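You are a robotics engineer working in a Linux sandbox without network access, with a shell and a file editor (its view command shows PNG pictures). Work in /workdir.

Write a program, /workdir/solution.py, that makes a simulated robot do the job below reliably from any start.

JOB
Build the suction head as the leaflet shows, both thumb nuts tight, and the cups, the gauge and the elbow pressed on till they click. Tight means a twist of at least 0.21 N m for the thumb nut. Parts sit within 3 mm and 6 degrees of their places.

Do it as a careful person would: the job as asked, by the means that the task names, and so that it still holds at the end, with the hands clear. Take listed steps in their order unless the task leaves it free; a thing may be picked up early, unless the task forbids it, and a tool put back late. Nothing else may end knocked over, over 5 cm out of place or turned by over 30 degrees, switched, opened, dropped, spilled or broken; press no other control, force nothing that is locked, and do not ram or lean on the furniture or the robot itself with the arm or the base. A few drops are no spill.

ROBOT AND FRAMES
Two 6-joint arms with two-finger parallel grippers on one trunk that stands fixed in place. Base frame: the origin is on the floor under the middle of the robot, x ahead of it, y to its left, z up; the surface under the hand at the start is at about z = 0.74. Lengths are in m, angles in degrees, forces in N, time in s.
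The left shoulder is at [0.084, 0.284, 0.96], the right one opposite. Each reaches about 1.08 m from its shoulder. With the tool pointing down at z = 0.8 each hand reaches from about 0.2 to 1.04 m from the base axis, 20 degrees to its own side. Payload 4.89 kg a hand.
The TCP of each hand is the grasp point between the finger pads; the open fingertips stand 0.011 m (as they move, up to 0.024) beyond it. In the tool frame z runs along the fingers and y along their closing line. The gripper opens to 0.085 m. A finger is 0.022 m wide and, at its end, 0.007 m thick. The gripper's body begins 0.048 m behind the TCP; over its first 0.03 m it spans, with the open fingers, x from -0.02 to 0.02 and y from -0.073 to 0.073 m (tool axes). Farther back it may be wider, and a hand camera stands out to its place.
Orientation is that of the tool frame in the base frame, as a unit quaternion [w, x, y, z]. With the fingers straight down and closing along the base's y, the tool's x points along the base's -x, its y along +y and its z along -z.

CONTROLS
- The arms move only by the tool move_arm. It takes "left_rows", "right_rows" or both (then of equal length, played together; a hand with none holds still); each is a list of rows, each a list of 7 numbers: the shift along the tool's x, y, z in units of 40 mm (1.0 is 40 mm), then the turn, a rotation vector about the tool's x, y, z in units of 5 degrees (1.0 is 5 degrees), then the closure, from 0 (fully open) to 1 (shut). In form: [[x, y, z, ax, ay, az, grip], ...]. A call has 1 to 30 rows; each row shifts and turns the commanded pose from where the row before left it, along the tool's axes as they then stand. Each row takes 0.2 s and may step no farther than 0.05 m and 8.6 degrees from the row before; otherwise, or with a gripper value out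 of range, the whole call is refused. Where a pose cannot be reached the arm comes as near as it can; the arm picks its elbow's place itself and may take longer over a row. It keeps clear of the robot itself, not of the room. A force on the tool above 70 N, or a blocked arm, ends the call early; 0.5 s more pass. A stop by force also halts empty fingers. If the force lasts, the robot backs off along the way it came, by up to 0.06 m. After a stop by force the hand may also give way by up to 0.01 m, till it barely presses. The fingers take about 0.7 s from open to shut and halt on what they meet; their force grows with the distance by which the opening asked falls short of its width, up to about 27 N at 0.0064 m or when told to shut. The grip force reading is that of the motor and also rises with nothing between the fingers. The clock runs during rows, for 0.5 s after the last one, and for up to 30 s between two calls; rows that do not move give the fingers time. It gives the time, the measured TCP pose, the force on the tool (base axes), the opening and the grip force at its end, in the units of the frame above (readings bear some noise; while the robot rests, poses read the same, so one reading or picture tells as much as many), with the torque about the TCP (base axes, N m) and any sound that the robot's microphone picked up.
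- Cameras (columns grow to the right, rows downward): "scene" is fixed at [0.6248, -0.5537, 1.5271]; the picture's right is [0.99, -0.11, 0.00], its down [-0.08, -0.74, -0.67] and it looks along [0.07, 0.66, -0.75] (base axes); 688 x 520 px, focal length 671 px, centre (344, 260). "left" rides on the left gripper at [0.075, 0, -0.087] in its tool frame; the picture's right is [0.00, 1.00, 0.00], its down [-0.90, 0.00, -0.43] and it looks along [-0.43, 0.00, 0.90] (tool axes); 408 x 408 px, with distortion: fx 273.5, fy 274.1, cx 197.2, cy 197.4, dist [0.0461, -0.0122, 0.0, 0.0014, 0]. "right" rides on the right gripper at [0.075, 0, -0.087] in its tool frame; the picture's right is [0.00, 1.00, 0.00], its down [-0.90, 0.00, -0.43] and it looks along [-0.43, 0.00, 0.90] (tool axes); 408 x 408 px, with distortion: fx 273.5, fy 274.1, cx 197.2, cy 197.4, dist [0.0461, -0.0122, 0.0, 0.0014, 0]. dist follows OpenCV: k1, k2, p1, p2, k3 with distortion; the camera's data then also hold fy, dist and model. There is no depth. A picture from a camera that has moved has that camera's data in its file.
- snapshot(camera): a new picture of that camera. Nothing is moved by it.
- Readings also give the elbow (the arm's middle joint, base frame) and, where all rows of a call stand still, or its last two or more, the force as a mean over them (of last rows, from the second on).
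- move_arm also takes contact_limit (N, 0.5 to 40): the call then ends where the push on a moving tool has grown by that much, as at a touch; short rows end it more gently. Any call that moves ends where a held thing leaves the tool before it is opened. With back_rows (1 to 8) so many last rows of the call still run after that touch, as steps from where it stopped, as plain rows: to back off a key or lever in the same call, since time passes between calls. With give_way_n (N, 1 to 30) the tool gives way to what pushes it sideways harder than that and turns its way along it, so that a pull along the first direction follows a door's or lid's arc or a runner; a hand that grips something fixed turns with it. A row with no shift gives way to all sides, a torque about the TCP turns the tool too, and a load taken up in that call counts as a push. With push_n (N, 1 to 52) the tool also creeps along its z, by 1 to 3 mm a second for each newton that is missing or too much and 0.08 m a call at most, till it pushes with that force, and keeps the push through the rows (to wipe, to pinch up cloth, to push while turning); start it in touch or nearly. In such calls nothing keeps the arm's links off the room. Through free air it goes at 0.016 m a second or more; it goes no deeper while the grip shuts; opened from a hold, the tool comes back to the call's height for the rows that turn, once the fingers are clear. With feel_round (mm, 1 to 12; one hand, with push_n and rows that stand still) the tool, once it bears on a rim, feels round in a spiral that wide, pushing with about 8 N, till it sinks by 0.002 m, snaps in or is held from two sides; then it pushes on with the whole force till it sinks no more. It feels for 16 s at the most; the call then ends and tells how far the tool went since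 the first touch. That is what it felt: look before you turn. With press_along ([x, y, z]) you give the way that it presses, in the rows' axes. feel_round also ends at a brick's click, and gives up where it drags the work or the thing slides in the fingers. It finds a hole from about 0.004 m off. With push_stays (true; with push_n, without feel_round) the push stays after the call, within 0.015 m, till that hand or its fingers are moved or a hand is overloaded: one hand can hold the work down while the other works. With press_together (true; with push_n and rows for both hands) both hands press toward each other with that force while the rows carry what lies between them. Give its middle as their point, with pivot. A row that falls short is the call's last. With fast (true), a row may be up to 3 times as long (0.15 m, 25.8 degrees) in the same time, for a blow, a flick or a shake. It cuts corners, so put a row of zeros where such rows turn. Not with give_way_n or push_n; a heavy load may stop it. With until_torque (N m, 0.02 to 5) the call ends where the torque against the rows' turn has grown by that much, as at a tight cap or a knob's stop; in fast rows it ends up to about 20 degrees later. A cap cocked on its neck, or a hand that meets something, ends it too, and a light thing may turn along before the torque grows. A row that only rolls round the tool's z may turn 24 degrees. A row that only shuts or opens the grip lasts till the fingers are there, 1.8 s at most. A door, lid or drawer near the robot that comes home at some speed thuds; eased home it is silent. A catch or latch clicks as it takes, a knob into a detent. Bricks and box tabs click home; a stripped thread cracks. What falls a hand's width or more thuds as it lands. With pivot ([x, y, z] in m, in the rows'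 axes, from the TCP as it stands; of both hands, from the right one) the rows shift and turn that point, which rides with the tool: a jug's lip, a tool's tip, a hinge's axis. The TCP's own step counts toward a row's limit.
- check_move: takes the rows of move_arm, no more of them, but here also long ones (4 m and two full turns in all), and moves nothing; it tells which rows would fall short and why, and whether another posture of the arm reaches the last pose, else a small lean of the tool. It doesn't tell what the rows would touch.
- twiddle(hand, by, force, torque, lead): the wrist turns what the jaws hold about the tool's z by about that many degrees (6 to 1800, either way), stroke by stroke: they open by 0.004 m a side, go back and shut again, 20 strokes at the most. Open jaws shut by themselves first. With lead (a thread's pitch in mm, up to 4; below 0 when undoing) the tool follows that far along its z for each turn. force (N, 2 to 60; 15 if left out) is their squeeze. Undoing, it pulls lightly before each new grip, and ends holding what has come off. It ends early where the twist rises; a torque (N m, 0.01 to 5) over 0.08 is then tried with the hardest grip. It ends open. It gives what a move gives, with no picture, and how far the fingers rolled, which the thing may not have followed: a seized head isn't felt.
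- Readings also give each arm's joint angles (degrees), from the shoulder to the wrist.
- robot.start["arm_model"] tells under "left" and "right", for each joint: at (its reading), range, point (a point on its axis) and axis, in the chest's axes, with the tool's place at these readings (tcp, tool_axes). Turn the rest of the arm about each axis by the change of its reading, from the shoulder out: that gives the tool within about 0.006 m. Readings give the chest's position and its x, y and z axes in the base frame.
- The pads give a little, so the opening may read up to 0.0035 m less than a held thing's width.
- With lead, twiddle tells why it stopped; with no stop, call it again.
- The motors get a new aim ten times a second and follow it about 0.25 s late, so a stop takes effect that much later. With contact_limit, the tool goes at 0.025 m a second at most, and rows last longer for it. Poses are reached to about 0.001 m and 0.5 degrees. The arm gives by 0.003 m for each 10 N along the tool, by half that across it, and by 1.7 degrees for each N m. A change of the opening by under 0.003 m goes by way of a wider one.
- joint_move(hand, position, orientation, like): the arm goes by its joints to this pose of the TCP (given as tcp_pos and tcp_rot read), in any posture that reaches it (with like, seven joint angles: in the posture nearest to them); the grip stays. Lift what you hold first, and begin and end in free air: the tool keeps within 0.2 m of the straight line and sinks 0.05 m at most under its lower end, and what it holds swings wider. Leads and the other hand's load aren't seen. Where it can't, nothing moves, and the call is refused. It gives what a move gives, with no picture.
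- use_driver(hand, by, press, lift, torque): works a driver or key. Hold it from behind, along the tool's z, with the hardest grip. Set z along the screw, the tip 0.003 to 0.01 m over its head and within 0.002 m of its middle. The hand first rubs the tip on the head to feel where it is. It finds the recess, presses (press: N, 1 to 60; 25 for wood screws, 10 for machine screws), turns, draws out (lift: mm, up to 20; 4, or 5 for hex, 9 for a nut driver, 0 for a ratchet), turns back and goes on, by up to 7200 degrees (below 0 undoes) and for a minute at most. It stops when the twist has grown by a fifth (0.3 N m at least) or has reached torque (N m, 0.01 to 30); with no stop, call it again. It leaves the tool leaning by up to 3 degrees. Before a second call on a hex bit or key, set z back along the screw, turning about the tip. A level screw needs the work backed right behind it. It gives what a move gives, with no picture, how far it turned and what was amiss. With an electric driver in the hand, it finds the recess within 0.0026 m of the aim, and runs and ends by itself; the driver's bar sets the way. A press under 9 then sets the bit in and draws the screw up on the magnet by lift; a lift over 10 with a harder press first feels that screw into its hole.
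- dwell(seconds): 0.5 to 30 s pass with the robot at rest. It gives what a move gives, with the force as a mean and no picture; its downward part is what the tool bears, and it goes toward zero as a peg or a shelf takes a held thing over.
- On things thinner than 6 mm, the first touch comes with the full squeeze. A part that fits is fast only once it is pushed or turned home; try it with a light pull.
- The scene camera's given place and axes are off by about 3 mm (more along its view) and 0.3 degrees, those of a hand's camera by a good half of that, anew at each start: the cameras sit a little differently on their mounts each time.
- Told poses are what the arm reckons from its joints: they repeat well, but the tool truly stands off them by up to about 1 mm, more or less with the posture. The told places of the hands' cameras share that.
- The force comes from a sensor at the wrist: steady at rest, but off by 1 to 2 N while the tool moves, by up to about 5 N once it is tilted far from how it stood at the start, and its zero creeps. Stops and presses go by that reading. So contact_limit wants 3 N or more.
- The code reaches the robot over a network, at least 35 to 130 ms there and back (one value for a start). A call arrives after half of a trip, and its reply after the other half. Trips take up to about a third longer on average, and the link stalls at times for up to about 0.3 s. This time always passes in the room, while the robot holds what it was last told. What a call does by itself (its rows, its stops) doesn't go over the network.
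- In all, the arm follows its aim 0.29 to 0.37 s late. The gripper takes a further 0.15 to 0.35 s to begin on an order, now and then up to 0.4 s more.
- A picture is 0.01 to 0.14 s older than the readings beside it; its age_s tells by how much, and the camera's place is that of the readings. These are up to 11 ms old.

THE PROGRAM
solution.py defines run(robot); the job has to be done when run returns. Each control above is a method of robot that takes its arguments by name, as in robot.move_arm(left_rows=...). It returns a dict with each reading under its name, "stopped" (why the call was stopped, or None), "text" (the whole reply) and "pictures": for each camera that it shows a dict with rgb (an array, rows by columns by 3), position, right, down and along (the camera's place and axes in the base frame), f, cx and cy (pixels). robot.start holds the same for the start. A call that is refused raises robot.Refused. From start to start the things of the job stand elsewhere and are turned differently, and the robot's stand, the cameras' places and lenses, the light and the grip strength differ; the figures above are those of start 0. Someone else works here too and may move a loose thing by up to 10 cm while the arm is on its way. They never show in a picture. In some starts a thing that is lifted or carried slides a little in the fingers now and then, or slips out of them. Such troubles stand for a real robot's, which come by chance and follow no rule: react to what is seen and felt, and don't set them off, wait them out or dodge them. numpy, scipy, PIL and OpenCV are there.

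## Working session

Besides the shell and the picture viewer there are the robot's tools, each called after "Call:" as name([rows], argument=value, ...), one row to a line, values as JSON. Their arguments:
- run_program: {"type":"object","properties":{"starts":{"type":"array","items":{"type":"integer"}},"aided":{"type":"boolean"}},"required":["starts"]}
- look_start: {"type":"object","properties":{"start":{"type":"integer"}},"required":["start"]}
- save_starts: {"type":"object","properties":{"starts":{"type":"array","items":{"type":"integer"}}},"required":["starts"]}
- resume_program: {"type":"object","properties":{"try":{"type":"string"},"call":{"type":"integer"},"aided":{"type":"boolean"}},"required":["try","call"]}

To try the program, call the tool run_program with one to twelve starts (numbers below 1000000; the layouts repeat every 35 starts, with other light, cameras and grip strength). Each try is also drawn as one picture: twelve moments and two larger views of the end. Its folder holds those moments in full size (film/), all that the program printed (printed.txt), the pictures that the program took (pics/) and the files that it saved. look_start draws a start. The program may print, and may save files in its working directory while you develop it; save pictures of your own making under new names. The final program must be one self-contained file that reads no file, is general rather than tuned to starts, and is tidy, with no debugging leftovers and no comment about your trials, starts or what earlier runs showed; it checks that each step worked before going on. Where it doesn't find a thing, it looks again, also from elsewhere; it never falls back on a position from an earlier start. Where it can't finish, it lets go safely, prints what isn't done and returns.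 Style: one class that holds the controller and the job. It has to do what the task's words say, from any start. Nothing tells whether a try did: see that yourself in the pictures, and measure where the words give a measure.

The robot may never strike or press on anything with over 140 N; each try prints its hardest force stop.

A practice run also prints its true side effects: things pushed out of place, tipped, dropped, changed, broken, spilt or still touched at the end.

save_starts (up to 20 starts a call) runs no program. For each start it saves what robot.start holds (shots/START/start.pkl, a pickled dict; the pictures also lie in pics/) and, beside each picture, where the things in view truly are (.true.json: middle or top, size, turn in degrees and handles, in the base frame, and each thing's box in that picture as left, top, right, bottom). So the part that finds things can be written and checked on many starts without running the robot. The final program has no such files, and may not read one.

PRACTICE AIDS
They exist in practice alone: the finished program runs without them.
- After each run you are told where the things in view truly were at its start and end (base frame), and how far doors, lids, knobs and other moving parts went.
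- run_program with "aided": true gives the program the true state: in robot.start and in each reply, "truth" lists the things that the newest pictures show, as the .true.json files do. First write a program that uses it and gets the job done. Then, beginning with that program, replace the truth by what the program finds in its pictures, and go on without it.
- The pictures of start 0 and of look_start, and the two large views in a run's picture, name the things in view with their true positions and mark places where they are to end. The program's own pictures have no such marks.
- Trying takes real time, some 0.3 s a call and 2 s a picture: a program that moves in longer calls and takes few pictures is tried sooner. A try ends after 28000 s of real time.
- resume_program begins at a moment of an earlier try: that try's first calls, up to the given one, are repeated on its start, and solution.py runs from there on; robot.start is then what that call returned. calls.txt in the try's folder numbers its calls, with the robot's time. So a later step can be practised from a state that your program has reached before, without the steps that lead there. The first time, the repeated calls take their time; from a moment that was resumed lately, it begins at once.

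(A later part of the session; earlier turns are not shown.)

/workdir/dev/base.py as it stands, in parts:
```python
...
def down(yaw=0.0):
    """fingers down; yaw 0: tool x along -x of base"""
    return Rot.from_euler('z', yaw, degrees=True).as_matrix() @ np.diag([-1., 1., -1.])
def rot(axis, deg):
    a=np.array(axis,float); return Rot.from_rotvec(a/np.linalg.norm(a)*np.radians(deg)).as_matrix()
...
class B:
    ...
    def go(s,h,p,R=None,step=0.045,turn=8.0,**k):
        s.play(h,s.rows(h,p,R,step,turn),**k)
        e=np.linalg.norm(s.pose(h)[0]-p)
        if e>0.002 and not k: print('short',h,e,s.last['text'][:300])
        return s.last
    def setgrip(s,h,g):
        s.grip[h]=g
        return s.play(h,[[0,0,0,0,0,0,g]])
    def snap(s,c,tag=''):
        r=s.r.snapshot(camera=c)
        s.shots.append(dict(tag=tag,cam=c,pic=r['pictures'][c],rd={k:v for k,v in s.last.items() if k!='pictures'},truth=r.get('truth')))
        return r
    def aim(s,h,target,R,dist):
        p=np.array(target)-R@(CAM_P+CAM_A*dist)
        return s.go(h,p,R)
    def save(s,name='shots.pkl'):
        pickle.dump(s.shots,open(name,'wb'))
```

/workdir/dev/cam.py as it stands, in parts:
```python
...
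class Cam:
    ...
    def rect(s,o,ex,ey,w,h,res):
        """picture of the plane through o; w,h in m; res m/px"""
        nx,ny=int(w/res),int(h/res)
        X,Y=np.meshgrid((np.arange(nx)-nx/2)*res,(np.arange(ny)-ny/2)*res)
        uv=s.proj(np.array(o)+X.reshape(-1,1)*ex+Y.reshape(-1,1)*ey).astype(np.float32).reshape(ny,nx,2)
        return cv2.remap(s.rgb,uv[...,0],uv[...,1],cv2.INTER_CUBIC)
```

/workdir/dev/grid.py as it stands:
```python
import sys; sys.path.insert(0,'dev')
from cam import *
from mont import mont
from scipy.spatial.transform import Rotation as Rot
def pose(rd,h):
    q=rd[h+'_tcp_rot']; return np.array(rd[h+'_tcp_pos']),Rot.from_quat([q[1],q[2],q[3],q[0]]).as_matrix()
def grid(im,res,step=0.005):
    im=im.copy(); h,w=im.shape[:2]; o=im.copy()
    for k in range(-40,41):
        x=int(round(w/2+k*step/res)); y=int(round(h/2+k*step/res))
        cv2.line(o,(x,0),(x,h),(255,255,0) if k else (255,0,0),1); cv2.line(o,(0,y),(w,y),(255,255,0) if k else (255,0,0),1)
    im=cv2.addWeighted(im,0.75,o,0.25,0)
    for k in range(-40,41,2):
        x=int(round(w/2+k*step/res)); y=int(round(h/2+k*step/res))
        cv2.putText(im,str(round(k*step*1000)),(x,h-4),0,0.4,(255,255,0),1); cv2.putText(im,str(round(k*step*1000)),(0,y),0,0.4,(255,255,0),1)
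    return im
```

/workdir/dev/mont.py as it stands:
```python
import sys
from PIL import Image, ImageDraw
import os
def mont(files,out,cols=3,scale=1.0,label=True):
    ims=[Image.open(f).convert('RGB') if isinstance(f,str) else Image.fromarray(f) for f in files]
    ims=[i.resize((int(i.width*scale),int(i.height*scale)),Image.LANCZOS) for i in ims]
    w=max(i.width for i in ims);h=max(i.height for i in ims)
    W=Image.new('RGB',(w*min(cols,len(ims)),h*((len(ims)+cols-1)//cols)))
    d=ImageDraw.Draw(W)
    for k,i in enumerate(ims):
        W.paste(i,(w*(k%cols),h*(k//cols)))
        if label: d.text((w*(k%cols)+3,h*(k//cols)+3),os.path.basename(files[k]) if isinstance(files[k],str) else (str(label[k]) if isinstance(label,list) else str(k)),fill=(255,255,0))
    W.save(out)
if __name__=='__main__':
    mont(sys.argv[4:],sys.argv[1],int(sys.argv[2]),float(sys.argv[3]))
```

View /workdir/v/a.png

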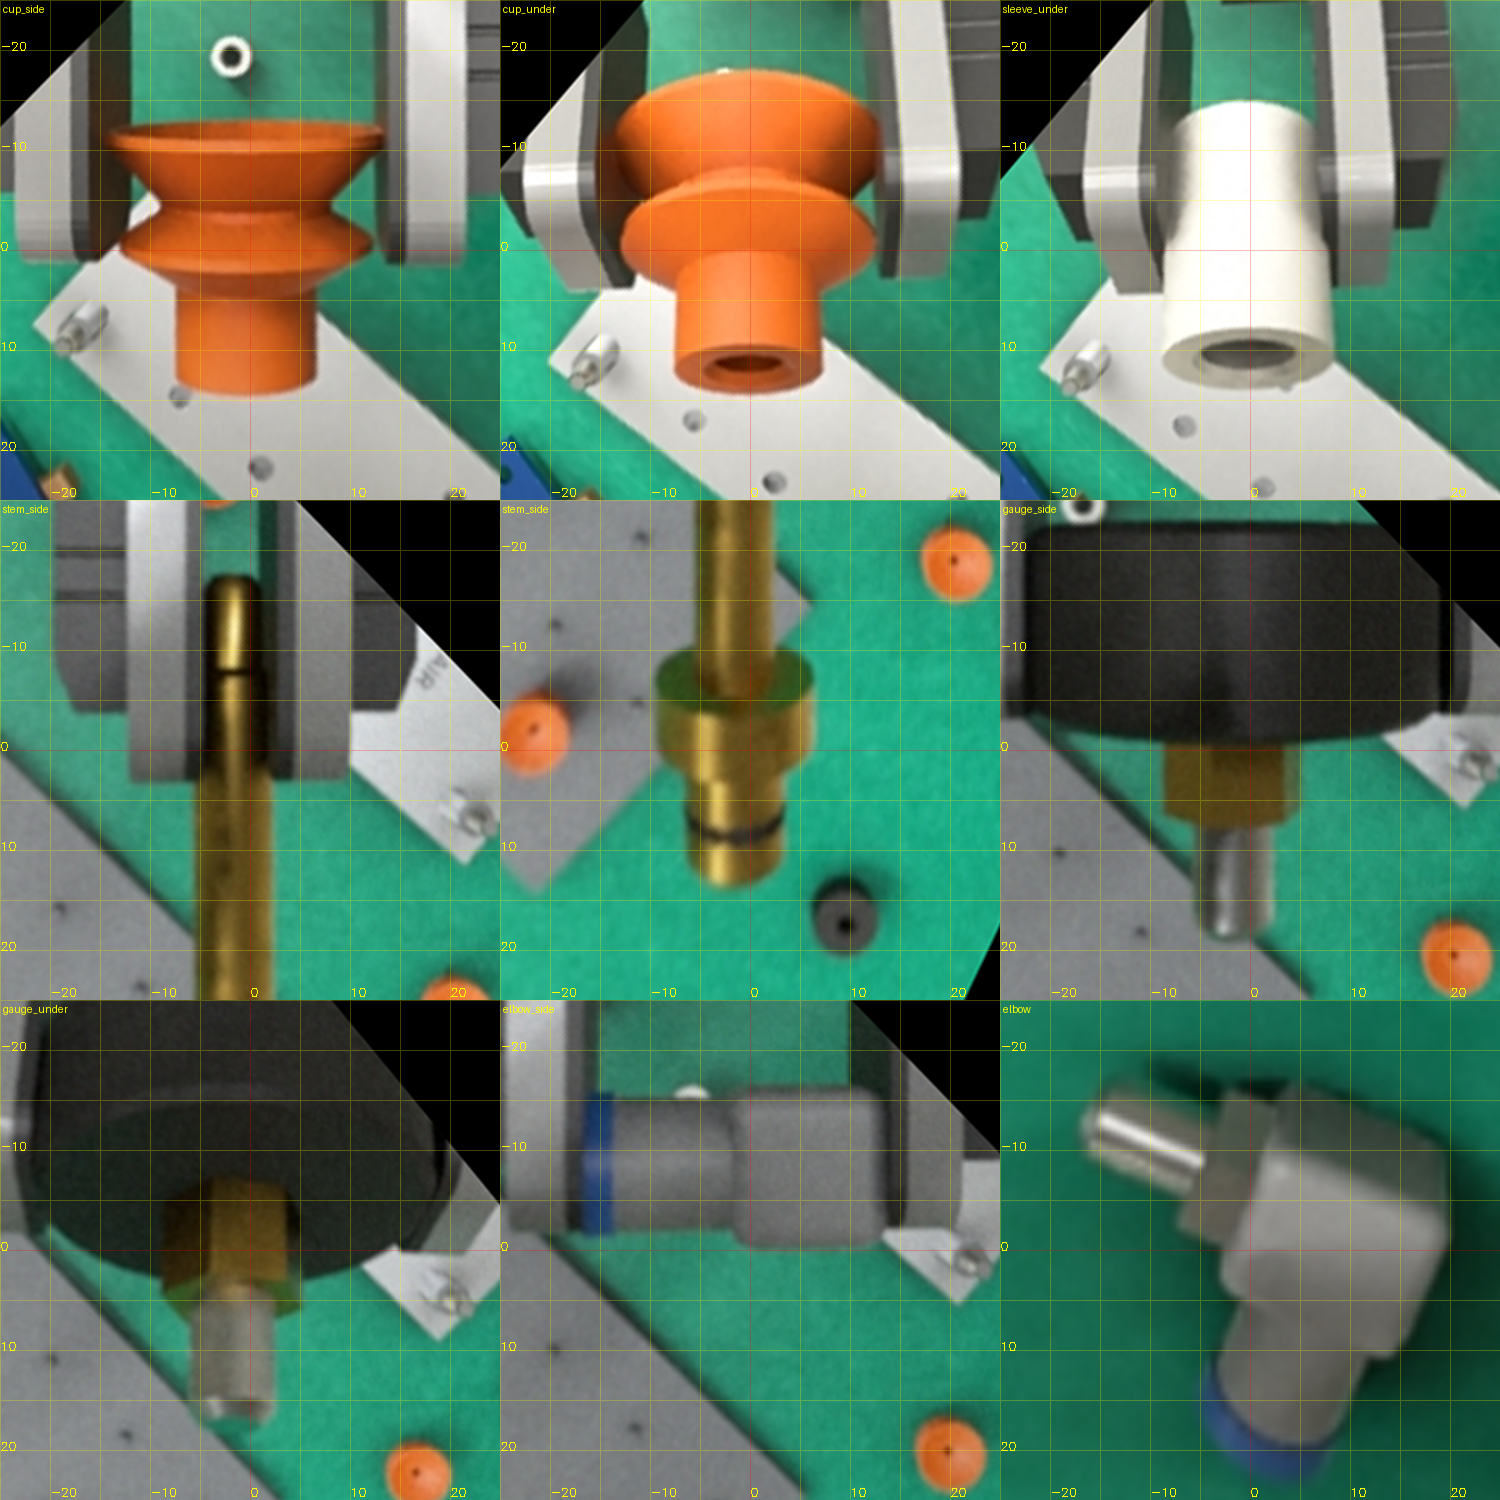

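```bash
cd /workdir && cat > dev/e3.py <<'EOF'
def run(robot):
    b=B(robot)
    b.go('right',[0.5,-0.45,1.1],down(0))
    T=np.array([0.792,0.132,0.76])
    b.go('left',[0.78,0.15,0.95],down(0))
    for yaw,pitch,dist in [(0,0,0.26),(0,0,0.21),(0,-20,0.24),(0,15,0.24),(-60,0,0.23),(-120,0,0.23),(-175,0,0.23),(-90,0,0.27),(0,0,0.23),(60,0,0.23),(120,0,0.23)]:
        R=down(yaw)@rot([0,1,0],pitch)
        b.aim('left',T,R,dist); b.snap('left','man')
    b.go('left',[0.78,0.15,0.95],down(0))
    b.go('left',[0.88,0.15,0.86],down(0)@rot([0,1,0],-10)); b.snap('left','bar')
    b.go('left',[0.84,0.15,0.88],down(0)@rot([0,1,0],-30)); b.snap('left','bar')
    b.go('left',[0.80,0.346,0.88],down(0)); b.snap('left','rack')
    b.go('left',[0.79,0.346,0.88],down(-90)); b.snap('left','rack')
    b.go('left',[0.6,0.45,1.1],down(0))
    h='right'
    b.go(h,[0.77,-0.2,0.86],down(0)); b.snap(h,'plate')
    b.go(h,[0.77,-0.2,0.86],down(90)); b.snap(h,'plate')
    b.go(h,[0.77,-0.2,0.86],down(0))
    R=rot([0,0,1],15)@down(0)@rot([0,1,0],-15)
    b.grip[h]=0.45
    tip=np.array([0.96,-0.184,0.746]); p=tip-R[:,2]*0.0225
    b.go(h,p+[0,0,0.08],R); b.go(h,p,R,step=0.01); r=b.setgrip(h,1); print('gap',r[h+'_finger_gap'])
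    b.go(h,p+[0,0,0.08],R); b.snap(h,'nut_inhand')
    P=np.array([0.68,0.0,1.08]); o='left'; sg=1; tag='nut'
    b.go(h,[0.62,-0.12*sg,1.08],down(0))
    R=rot([0,0,1],45*sg)@rot([0,1,0],-90)@down(0)
    b.go(h,P,R)
    b.grip[o]=1.0
    b.go(o,P+[0,0.22*sg,0.10],down(90*sg))
    b.go(o,P+[0,0.085*sg,0.015],down(90*sg)); b.snap(o,tag+'_side')
    b.go(h,P,rot([0,0,1],45*sg)@rot([0,1,0],-115)@down(0)); b.snap(o,tag+'_side')
    b.go(h,P-[0,0,0.012],rot([0,0,1],45*sg)@rot([0,1,0],-125)@down(0)); b.snap(o,tag+'_under')
    b.go(o,P+[0.04,0.13*sg,0.015],down(90*sg)); b.snap(o,tag+'_under')
    b.go(o,P+[0,0.35*sg,0.10],down(90*sg))
    # the gripper itself
    b.go(h,[0.62,-0.12*sg,1.08],down(0))
    R=down(0)@rot([0,1,0],-15); p=np.array([0.75,-0.36,0.746])-R[:,2]*0.0225
    b.go(h,p+[0,0,0.08],R); b.go(h,p,R,step=0.01); b.setgrip(h,0); b.go(h,p+[0,0,0.2],R)
    P=np.array([0.68,0.0,0.98])
    R=rot([0,0,1],45*sg)@rot([0,1,0],-90)@down(0)
    b.go(h,P,R)
    b.go(o,P+[-0.04,-0.04-0.04,0.17],down(90*sg))
    for g in (0,0.3,0.55,0.8,1):
        r=b.setgrip(h,g); print(g,'gap',r[h+'_finger_gap']); b.snap(o,'grip%g'%g); b.snap(h,'own%g'%g)
    b.setgrip(h,0.55)
    b.go(h,P,R@rot([0,0,1],90)); b.snap(o,'gripside')
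    b.go(o,P+[-0.10,-0.10-0.08,0.30],down(90*sg)); b.snap(o,'gripside')
    b.snap('scene')
    b.save()
EOF
sed -i "s/print('short',h,e,s.last\['text'\]\[:300\])/print('short',h,round(e,4),p)/" dev/base.py
cat dev/base.py dev/e3.py > solution.py
```

```text
(no output)
```

Call:
run_program(starts=[0], aided=true)

```text
start 0: the program ran to its end; ended at 109 s after 84 calls; force stops 0; side effects: none; picture: runs/005_start0/film.png
truly, at the start (base frame, m): vacuum manifold middle [0.792, 0.132, 0.774], turned -86.0 degrees; brass stem middle [0.712, 0.378, 0.783], turned -92.0 degrees; nylon sleeve middle [0.704, 0.178, 0.752], turned 164.0 degrees; brass stem middle [0.71, 0.318, 0.783], turned -92.0 degrees; nylon sleeve middle [0.704, -0.017, 0.752], turned -142.0 degrees; brass stem middle [0.772, 0.376, 0.783], turned -92.0 degrees; nylon sleeve middle [0.641, -0.019, 0.752], turned 151.0 degrees; brass stem middle [0.77, 0.316, 0.783], turned -92.0 degrees; nylon sleeve middle [0.641, -0.185, 0.748], turned -91.0 degrees; clamp bar middle [0.92, 0.135, 0.757], turned -102.0 degrees; suction cup middle [0.653, 0.043, 0.752], turned -137.0 degrees; suction cup middle [0.944, -0.038, 0.752], turned 107.0 degrees; suction cup middle [0.803, -0.208, 0.76], turned 47.0 degrees; suction cup middle [0.884, -0.044, 0.752], turned -39.0 degrees; thumb nut middle [0.96, -0.184, 0.747], turned -1.0 degrees; thumb nut middle [0.864, -0.168, 0.752], turned -114.0 degrees
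truly, at the end (base frame, m): vacuum manifold middle [0.792, 0.132, 0.774], turned -86.0 degrees; brass stem middle [0.712, 0.378, 0.783], turned -92.0 degrees; nylon sleeve middle [0.704, 0.178, 0.752], turned 164.0 degrees; brass stem middle [0.71, 0.318, 0.783], turned -92.0 degrees; nylon sleeve middle [0.704, -0.017, 0.752], turned -142.0 degrees; brass stem middle [0.772, 0.376, 0.783], turned -92.0 degrees; nylon sleeve middle [0.641, -0.019, 0.752], turned 151.0 degrees; brass stem middle [0.77, 0.316, 0.783], turned -92.0 degrees; nylon sleeve middle [0.641, -0.185, 0.748], turned -91.0 degrees; clamp bar middle [0.92, 0.135, 0.757], turned -102.0 degrees; suction cup middle [0.653, 0.043, 0.752], turned -137.0 degrees; suction cup middle [0.944, -0.038, 0.752], turned 107.0 degrees; suction cup middle [0.803, -0.208, 0.76], turned 47.0 degrees; suction cup middle [0.884, -0.044, 0.752], turned -39.0 degrees; thumb nut middle [0.864, -0.168, 0.752], turned -114.0 degrees; vacuum gauge middle [0.756, 0.456, 0.76], turned -22.0 degrees
short right 0.003 [0.77, -0.2, 0.86]
gap 0.0271
short right 0.0027 [0.68 0.   0.98]
0 gap 0.0852
0.3 gap 0.0593
0.55 gap 0.0384
0.8 gap 0.0173
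1 gap 0.0
short left 0.1085 [ 0.58 -0.18  1.28]
```

```bash
cd /workdir && python3 -c "
import sys; sys.path.insert(0,'dev')
from grid import *
S=pickle.load(open('runs/005_start0/shots.pkl','rb'))
I=[0,2,4,6,11,13,15,17,18,19,20,21,22,26,30,32,33,34]
mont([cv2.resize(S[i]['pic']['rgb'],(408,408)) for i in I],'v/a.png',6,0.8,[str(i)+S[i]['tag'] for i in I])
"
```

```text
(no output)
```

View /workdir/v/a.png

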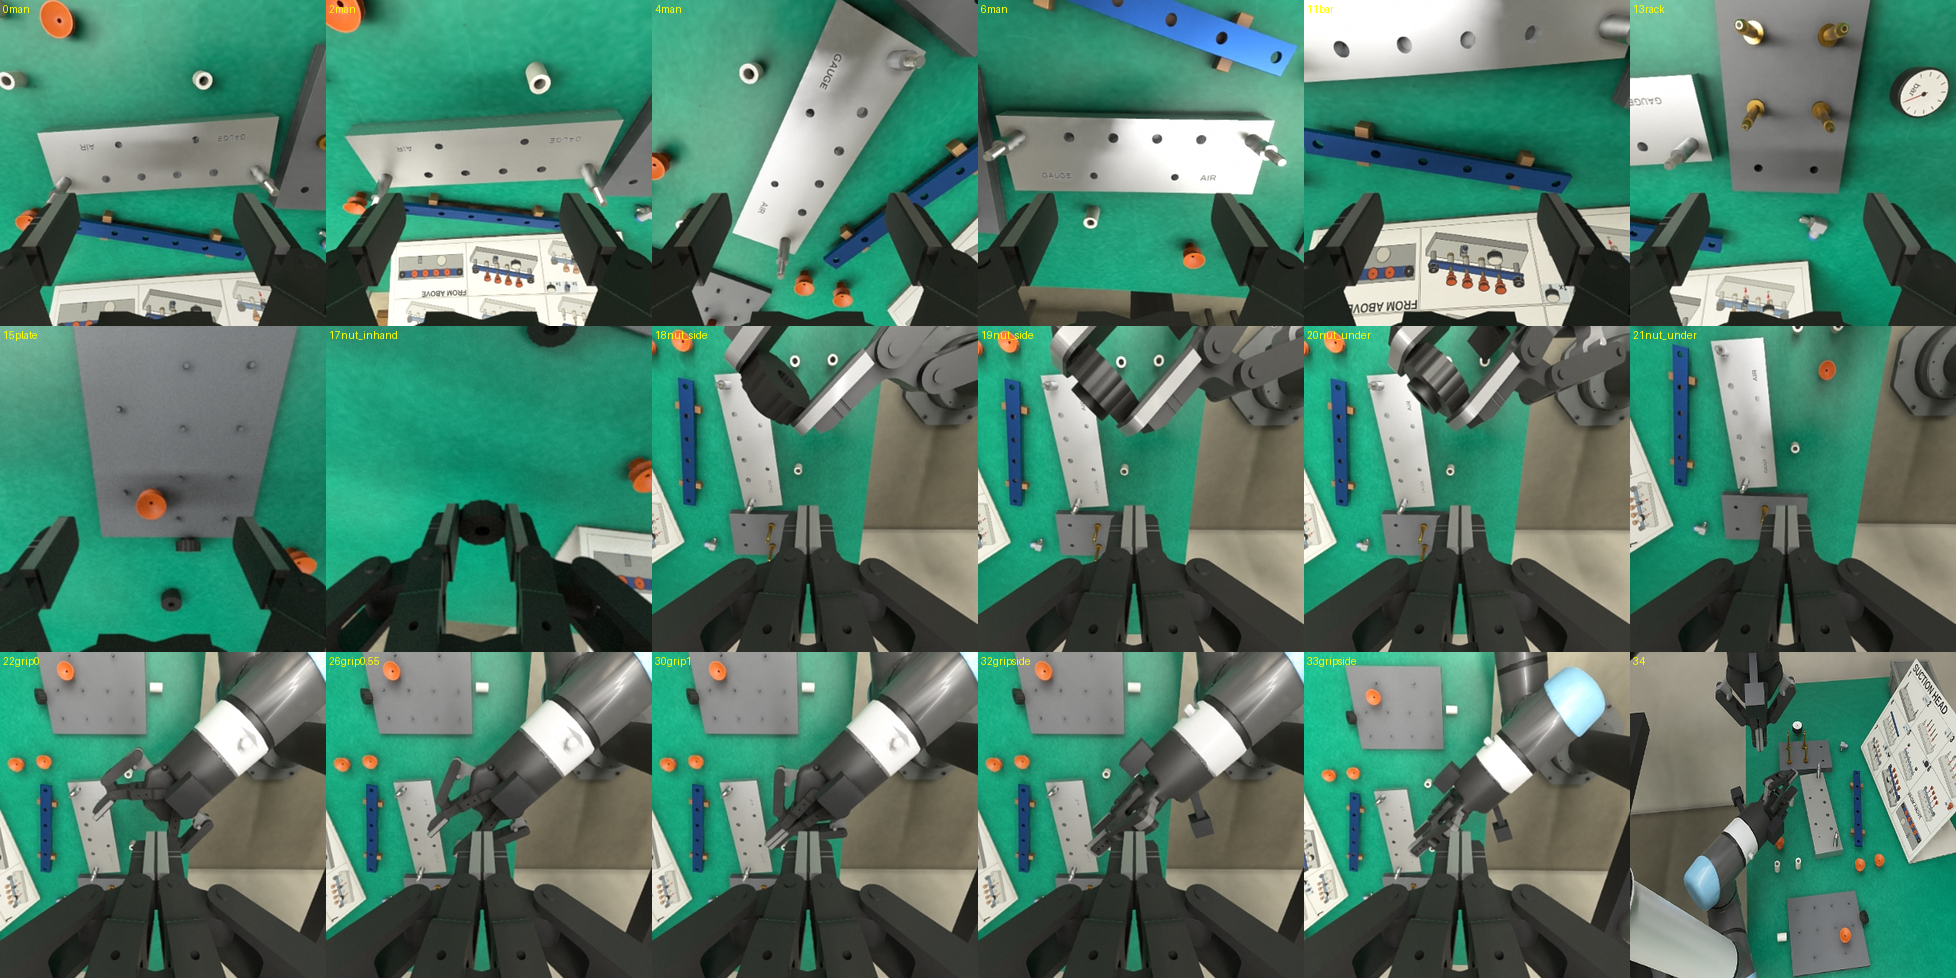

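```bash
cd /workdir && python3 -c "
import sys; sys.path.insert(0,'dev')
from grid import *
S=pickle.load(open('runs/005_start0/shots.pkl','rb'))
ims=[];tags=[]
gam=lambda im:(255*(im/255.)**0.6).astype(np.uint8)
for i in (19,20):
    s=S[i]; c=Cam(s['pic']); p,R=pose(s['rd'],'right')
    o=p+R[:,2]*0.0225; v=o-c.p; v/=np.linalg.norm(v)
    ex=np.cross(R[:,2],v); ex/=np.linalg.norm(ex)
    ims.append(grid(gam(c.rect(o,ex,np.cross(v,ex),0.05,0.05,0.0001)),0.0001)); tags.append(s['tag'])
for i in (22,26,32,33):
    s=S[i]; c=Cam(s['pic']); p,R=pose(s['rd'],'right')
    k=1 if i<33 else 2
    o=p-R[:,2]*0.08*k
    ims.append(grid(gam(c.rect(o,R[:,1] if i<32 else R[:,0],R[:,2],0.25*k,0.25*k,0.0005*k)),0.0005*k,0.01*k)); tags.append(s['tag'])
mont(ims,'v/a.png',3,1,tags)
"
```

```text
(no output)
```

View /workdir/v/a.png

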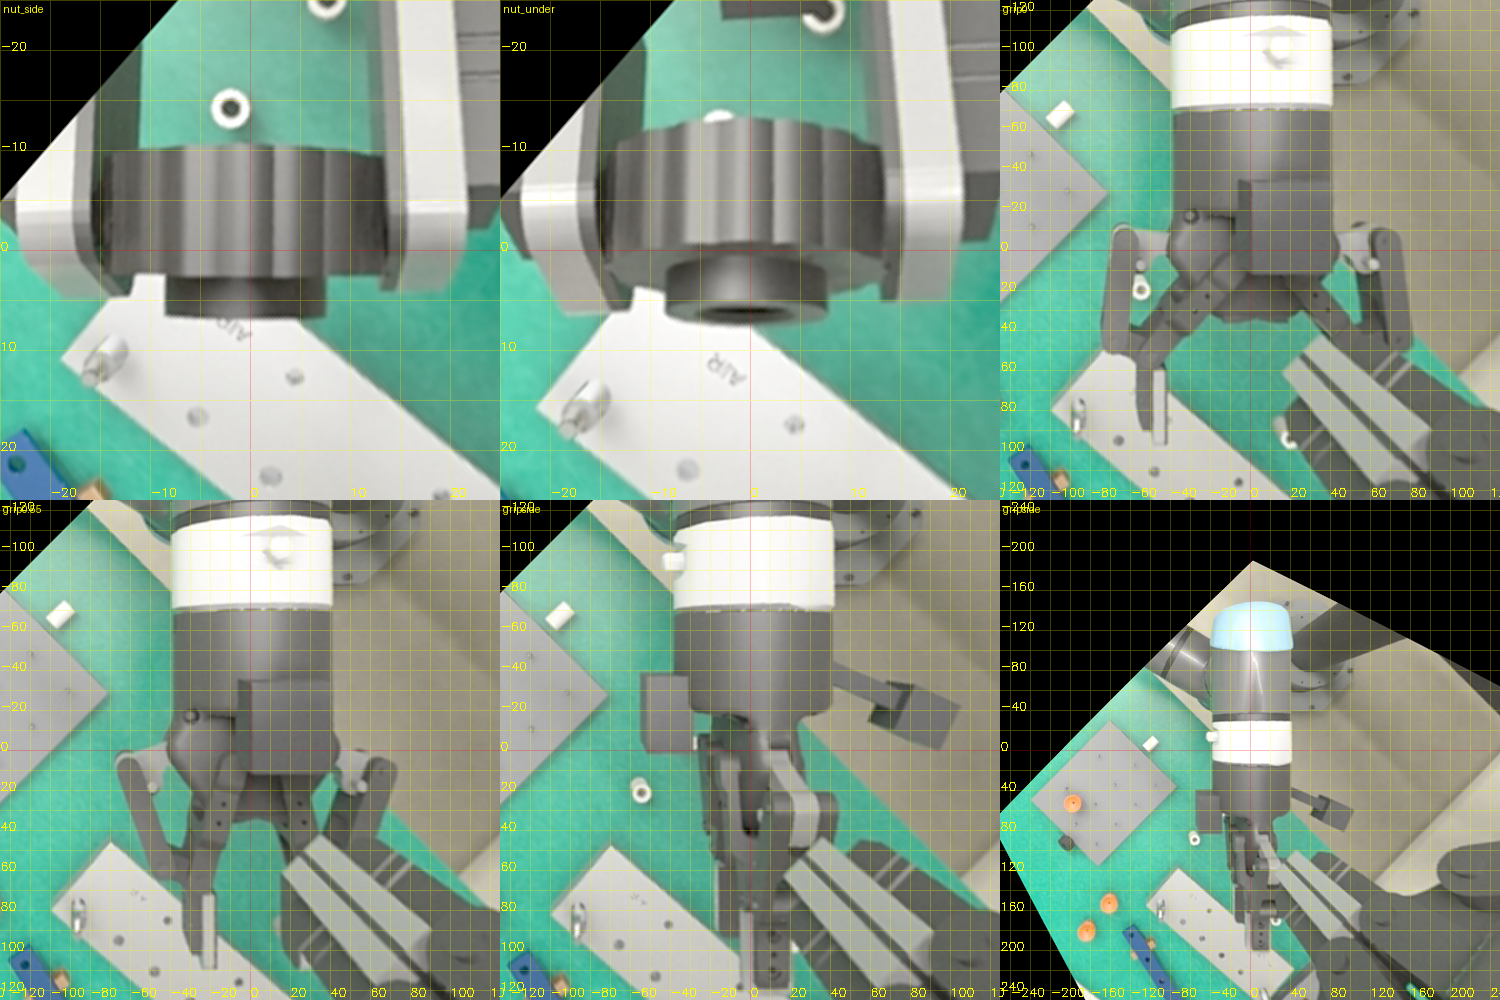

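```bash
cd /workdir
python3 -c "
import sys; sys.path.insert(0,'dev')
from grid import *
S=pickle.load(open('runs/005_start0/shots.pkl','rb'))
a=np.radians(-86); ex=np.array([np.cos(a),np.sin(a),0]); ey=np.array([-np.sin(a),np.cos(a),0])
ims=[grid(Cam(S[i]['pic']).rect([0.792,0.132,0.76],ex,-ey,0.30,0.11,0.0003),0.0003,0.01) for i in (0,6)]
a=np.radians(-102); ex=np.array([np.cos(a),np.sin(a),0]); ey=np.array([-np.sin(a),np.cos(a),0])
ims+=[grid(Cam(S[i]['pic']).rect([0.92,0.135,0.76],ex,-ey,0.30,0.11,0.0003),0.0003,0.01) for i in (11,)]
a=np.radians(-2); ex=np.array([np.cos(a),np.sin(a),0]); ey=np.array([-np.sin(a),np.cos(a),0])
ims+=[grid(Cam(S[i]['pic']).rect([0.771,0.346,0.758],ex,-ey,0.40,0.146,0.0004),0.0004,0.01) for i in (14,)]
mont(ims,'v/a.png',2,1)
"
```

```text
(no output)
```

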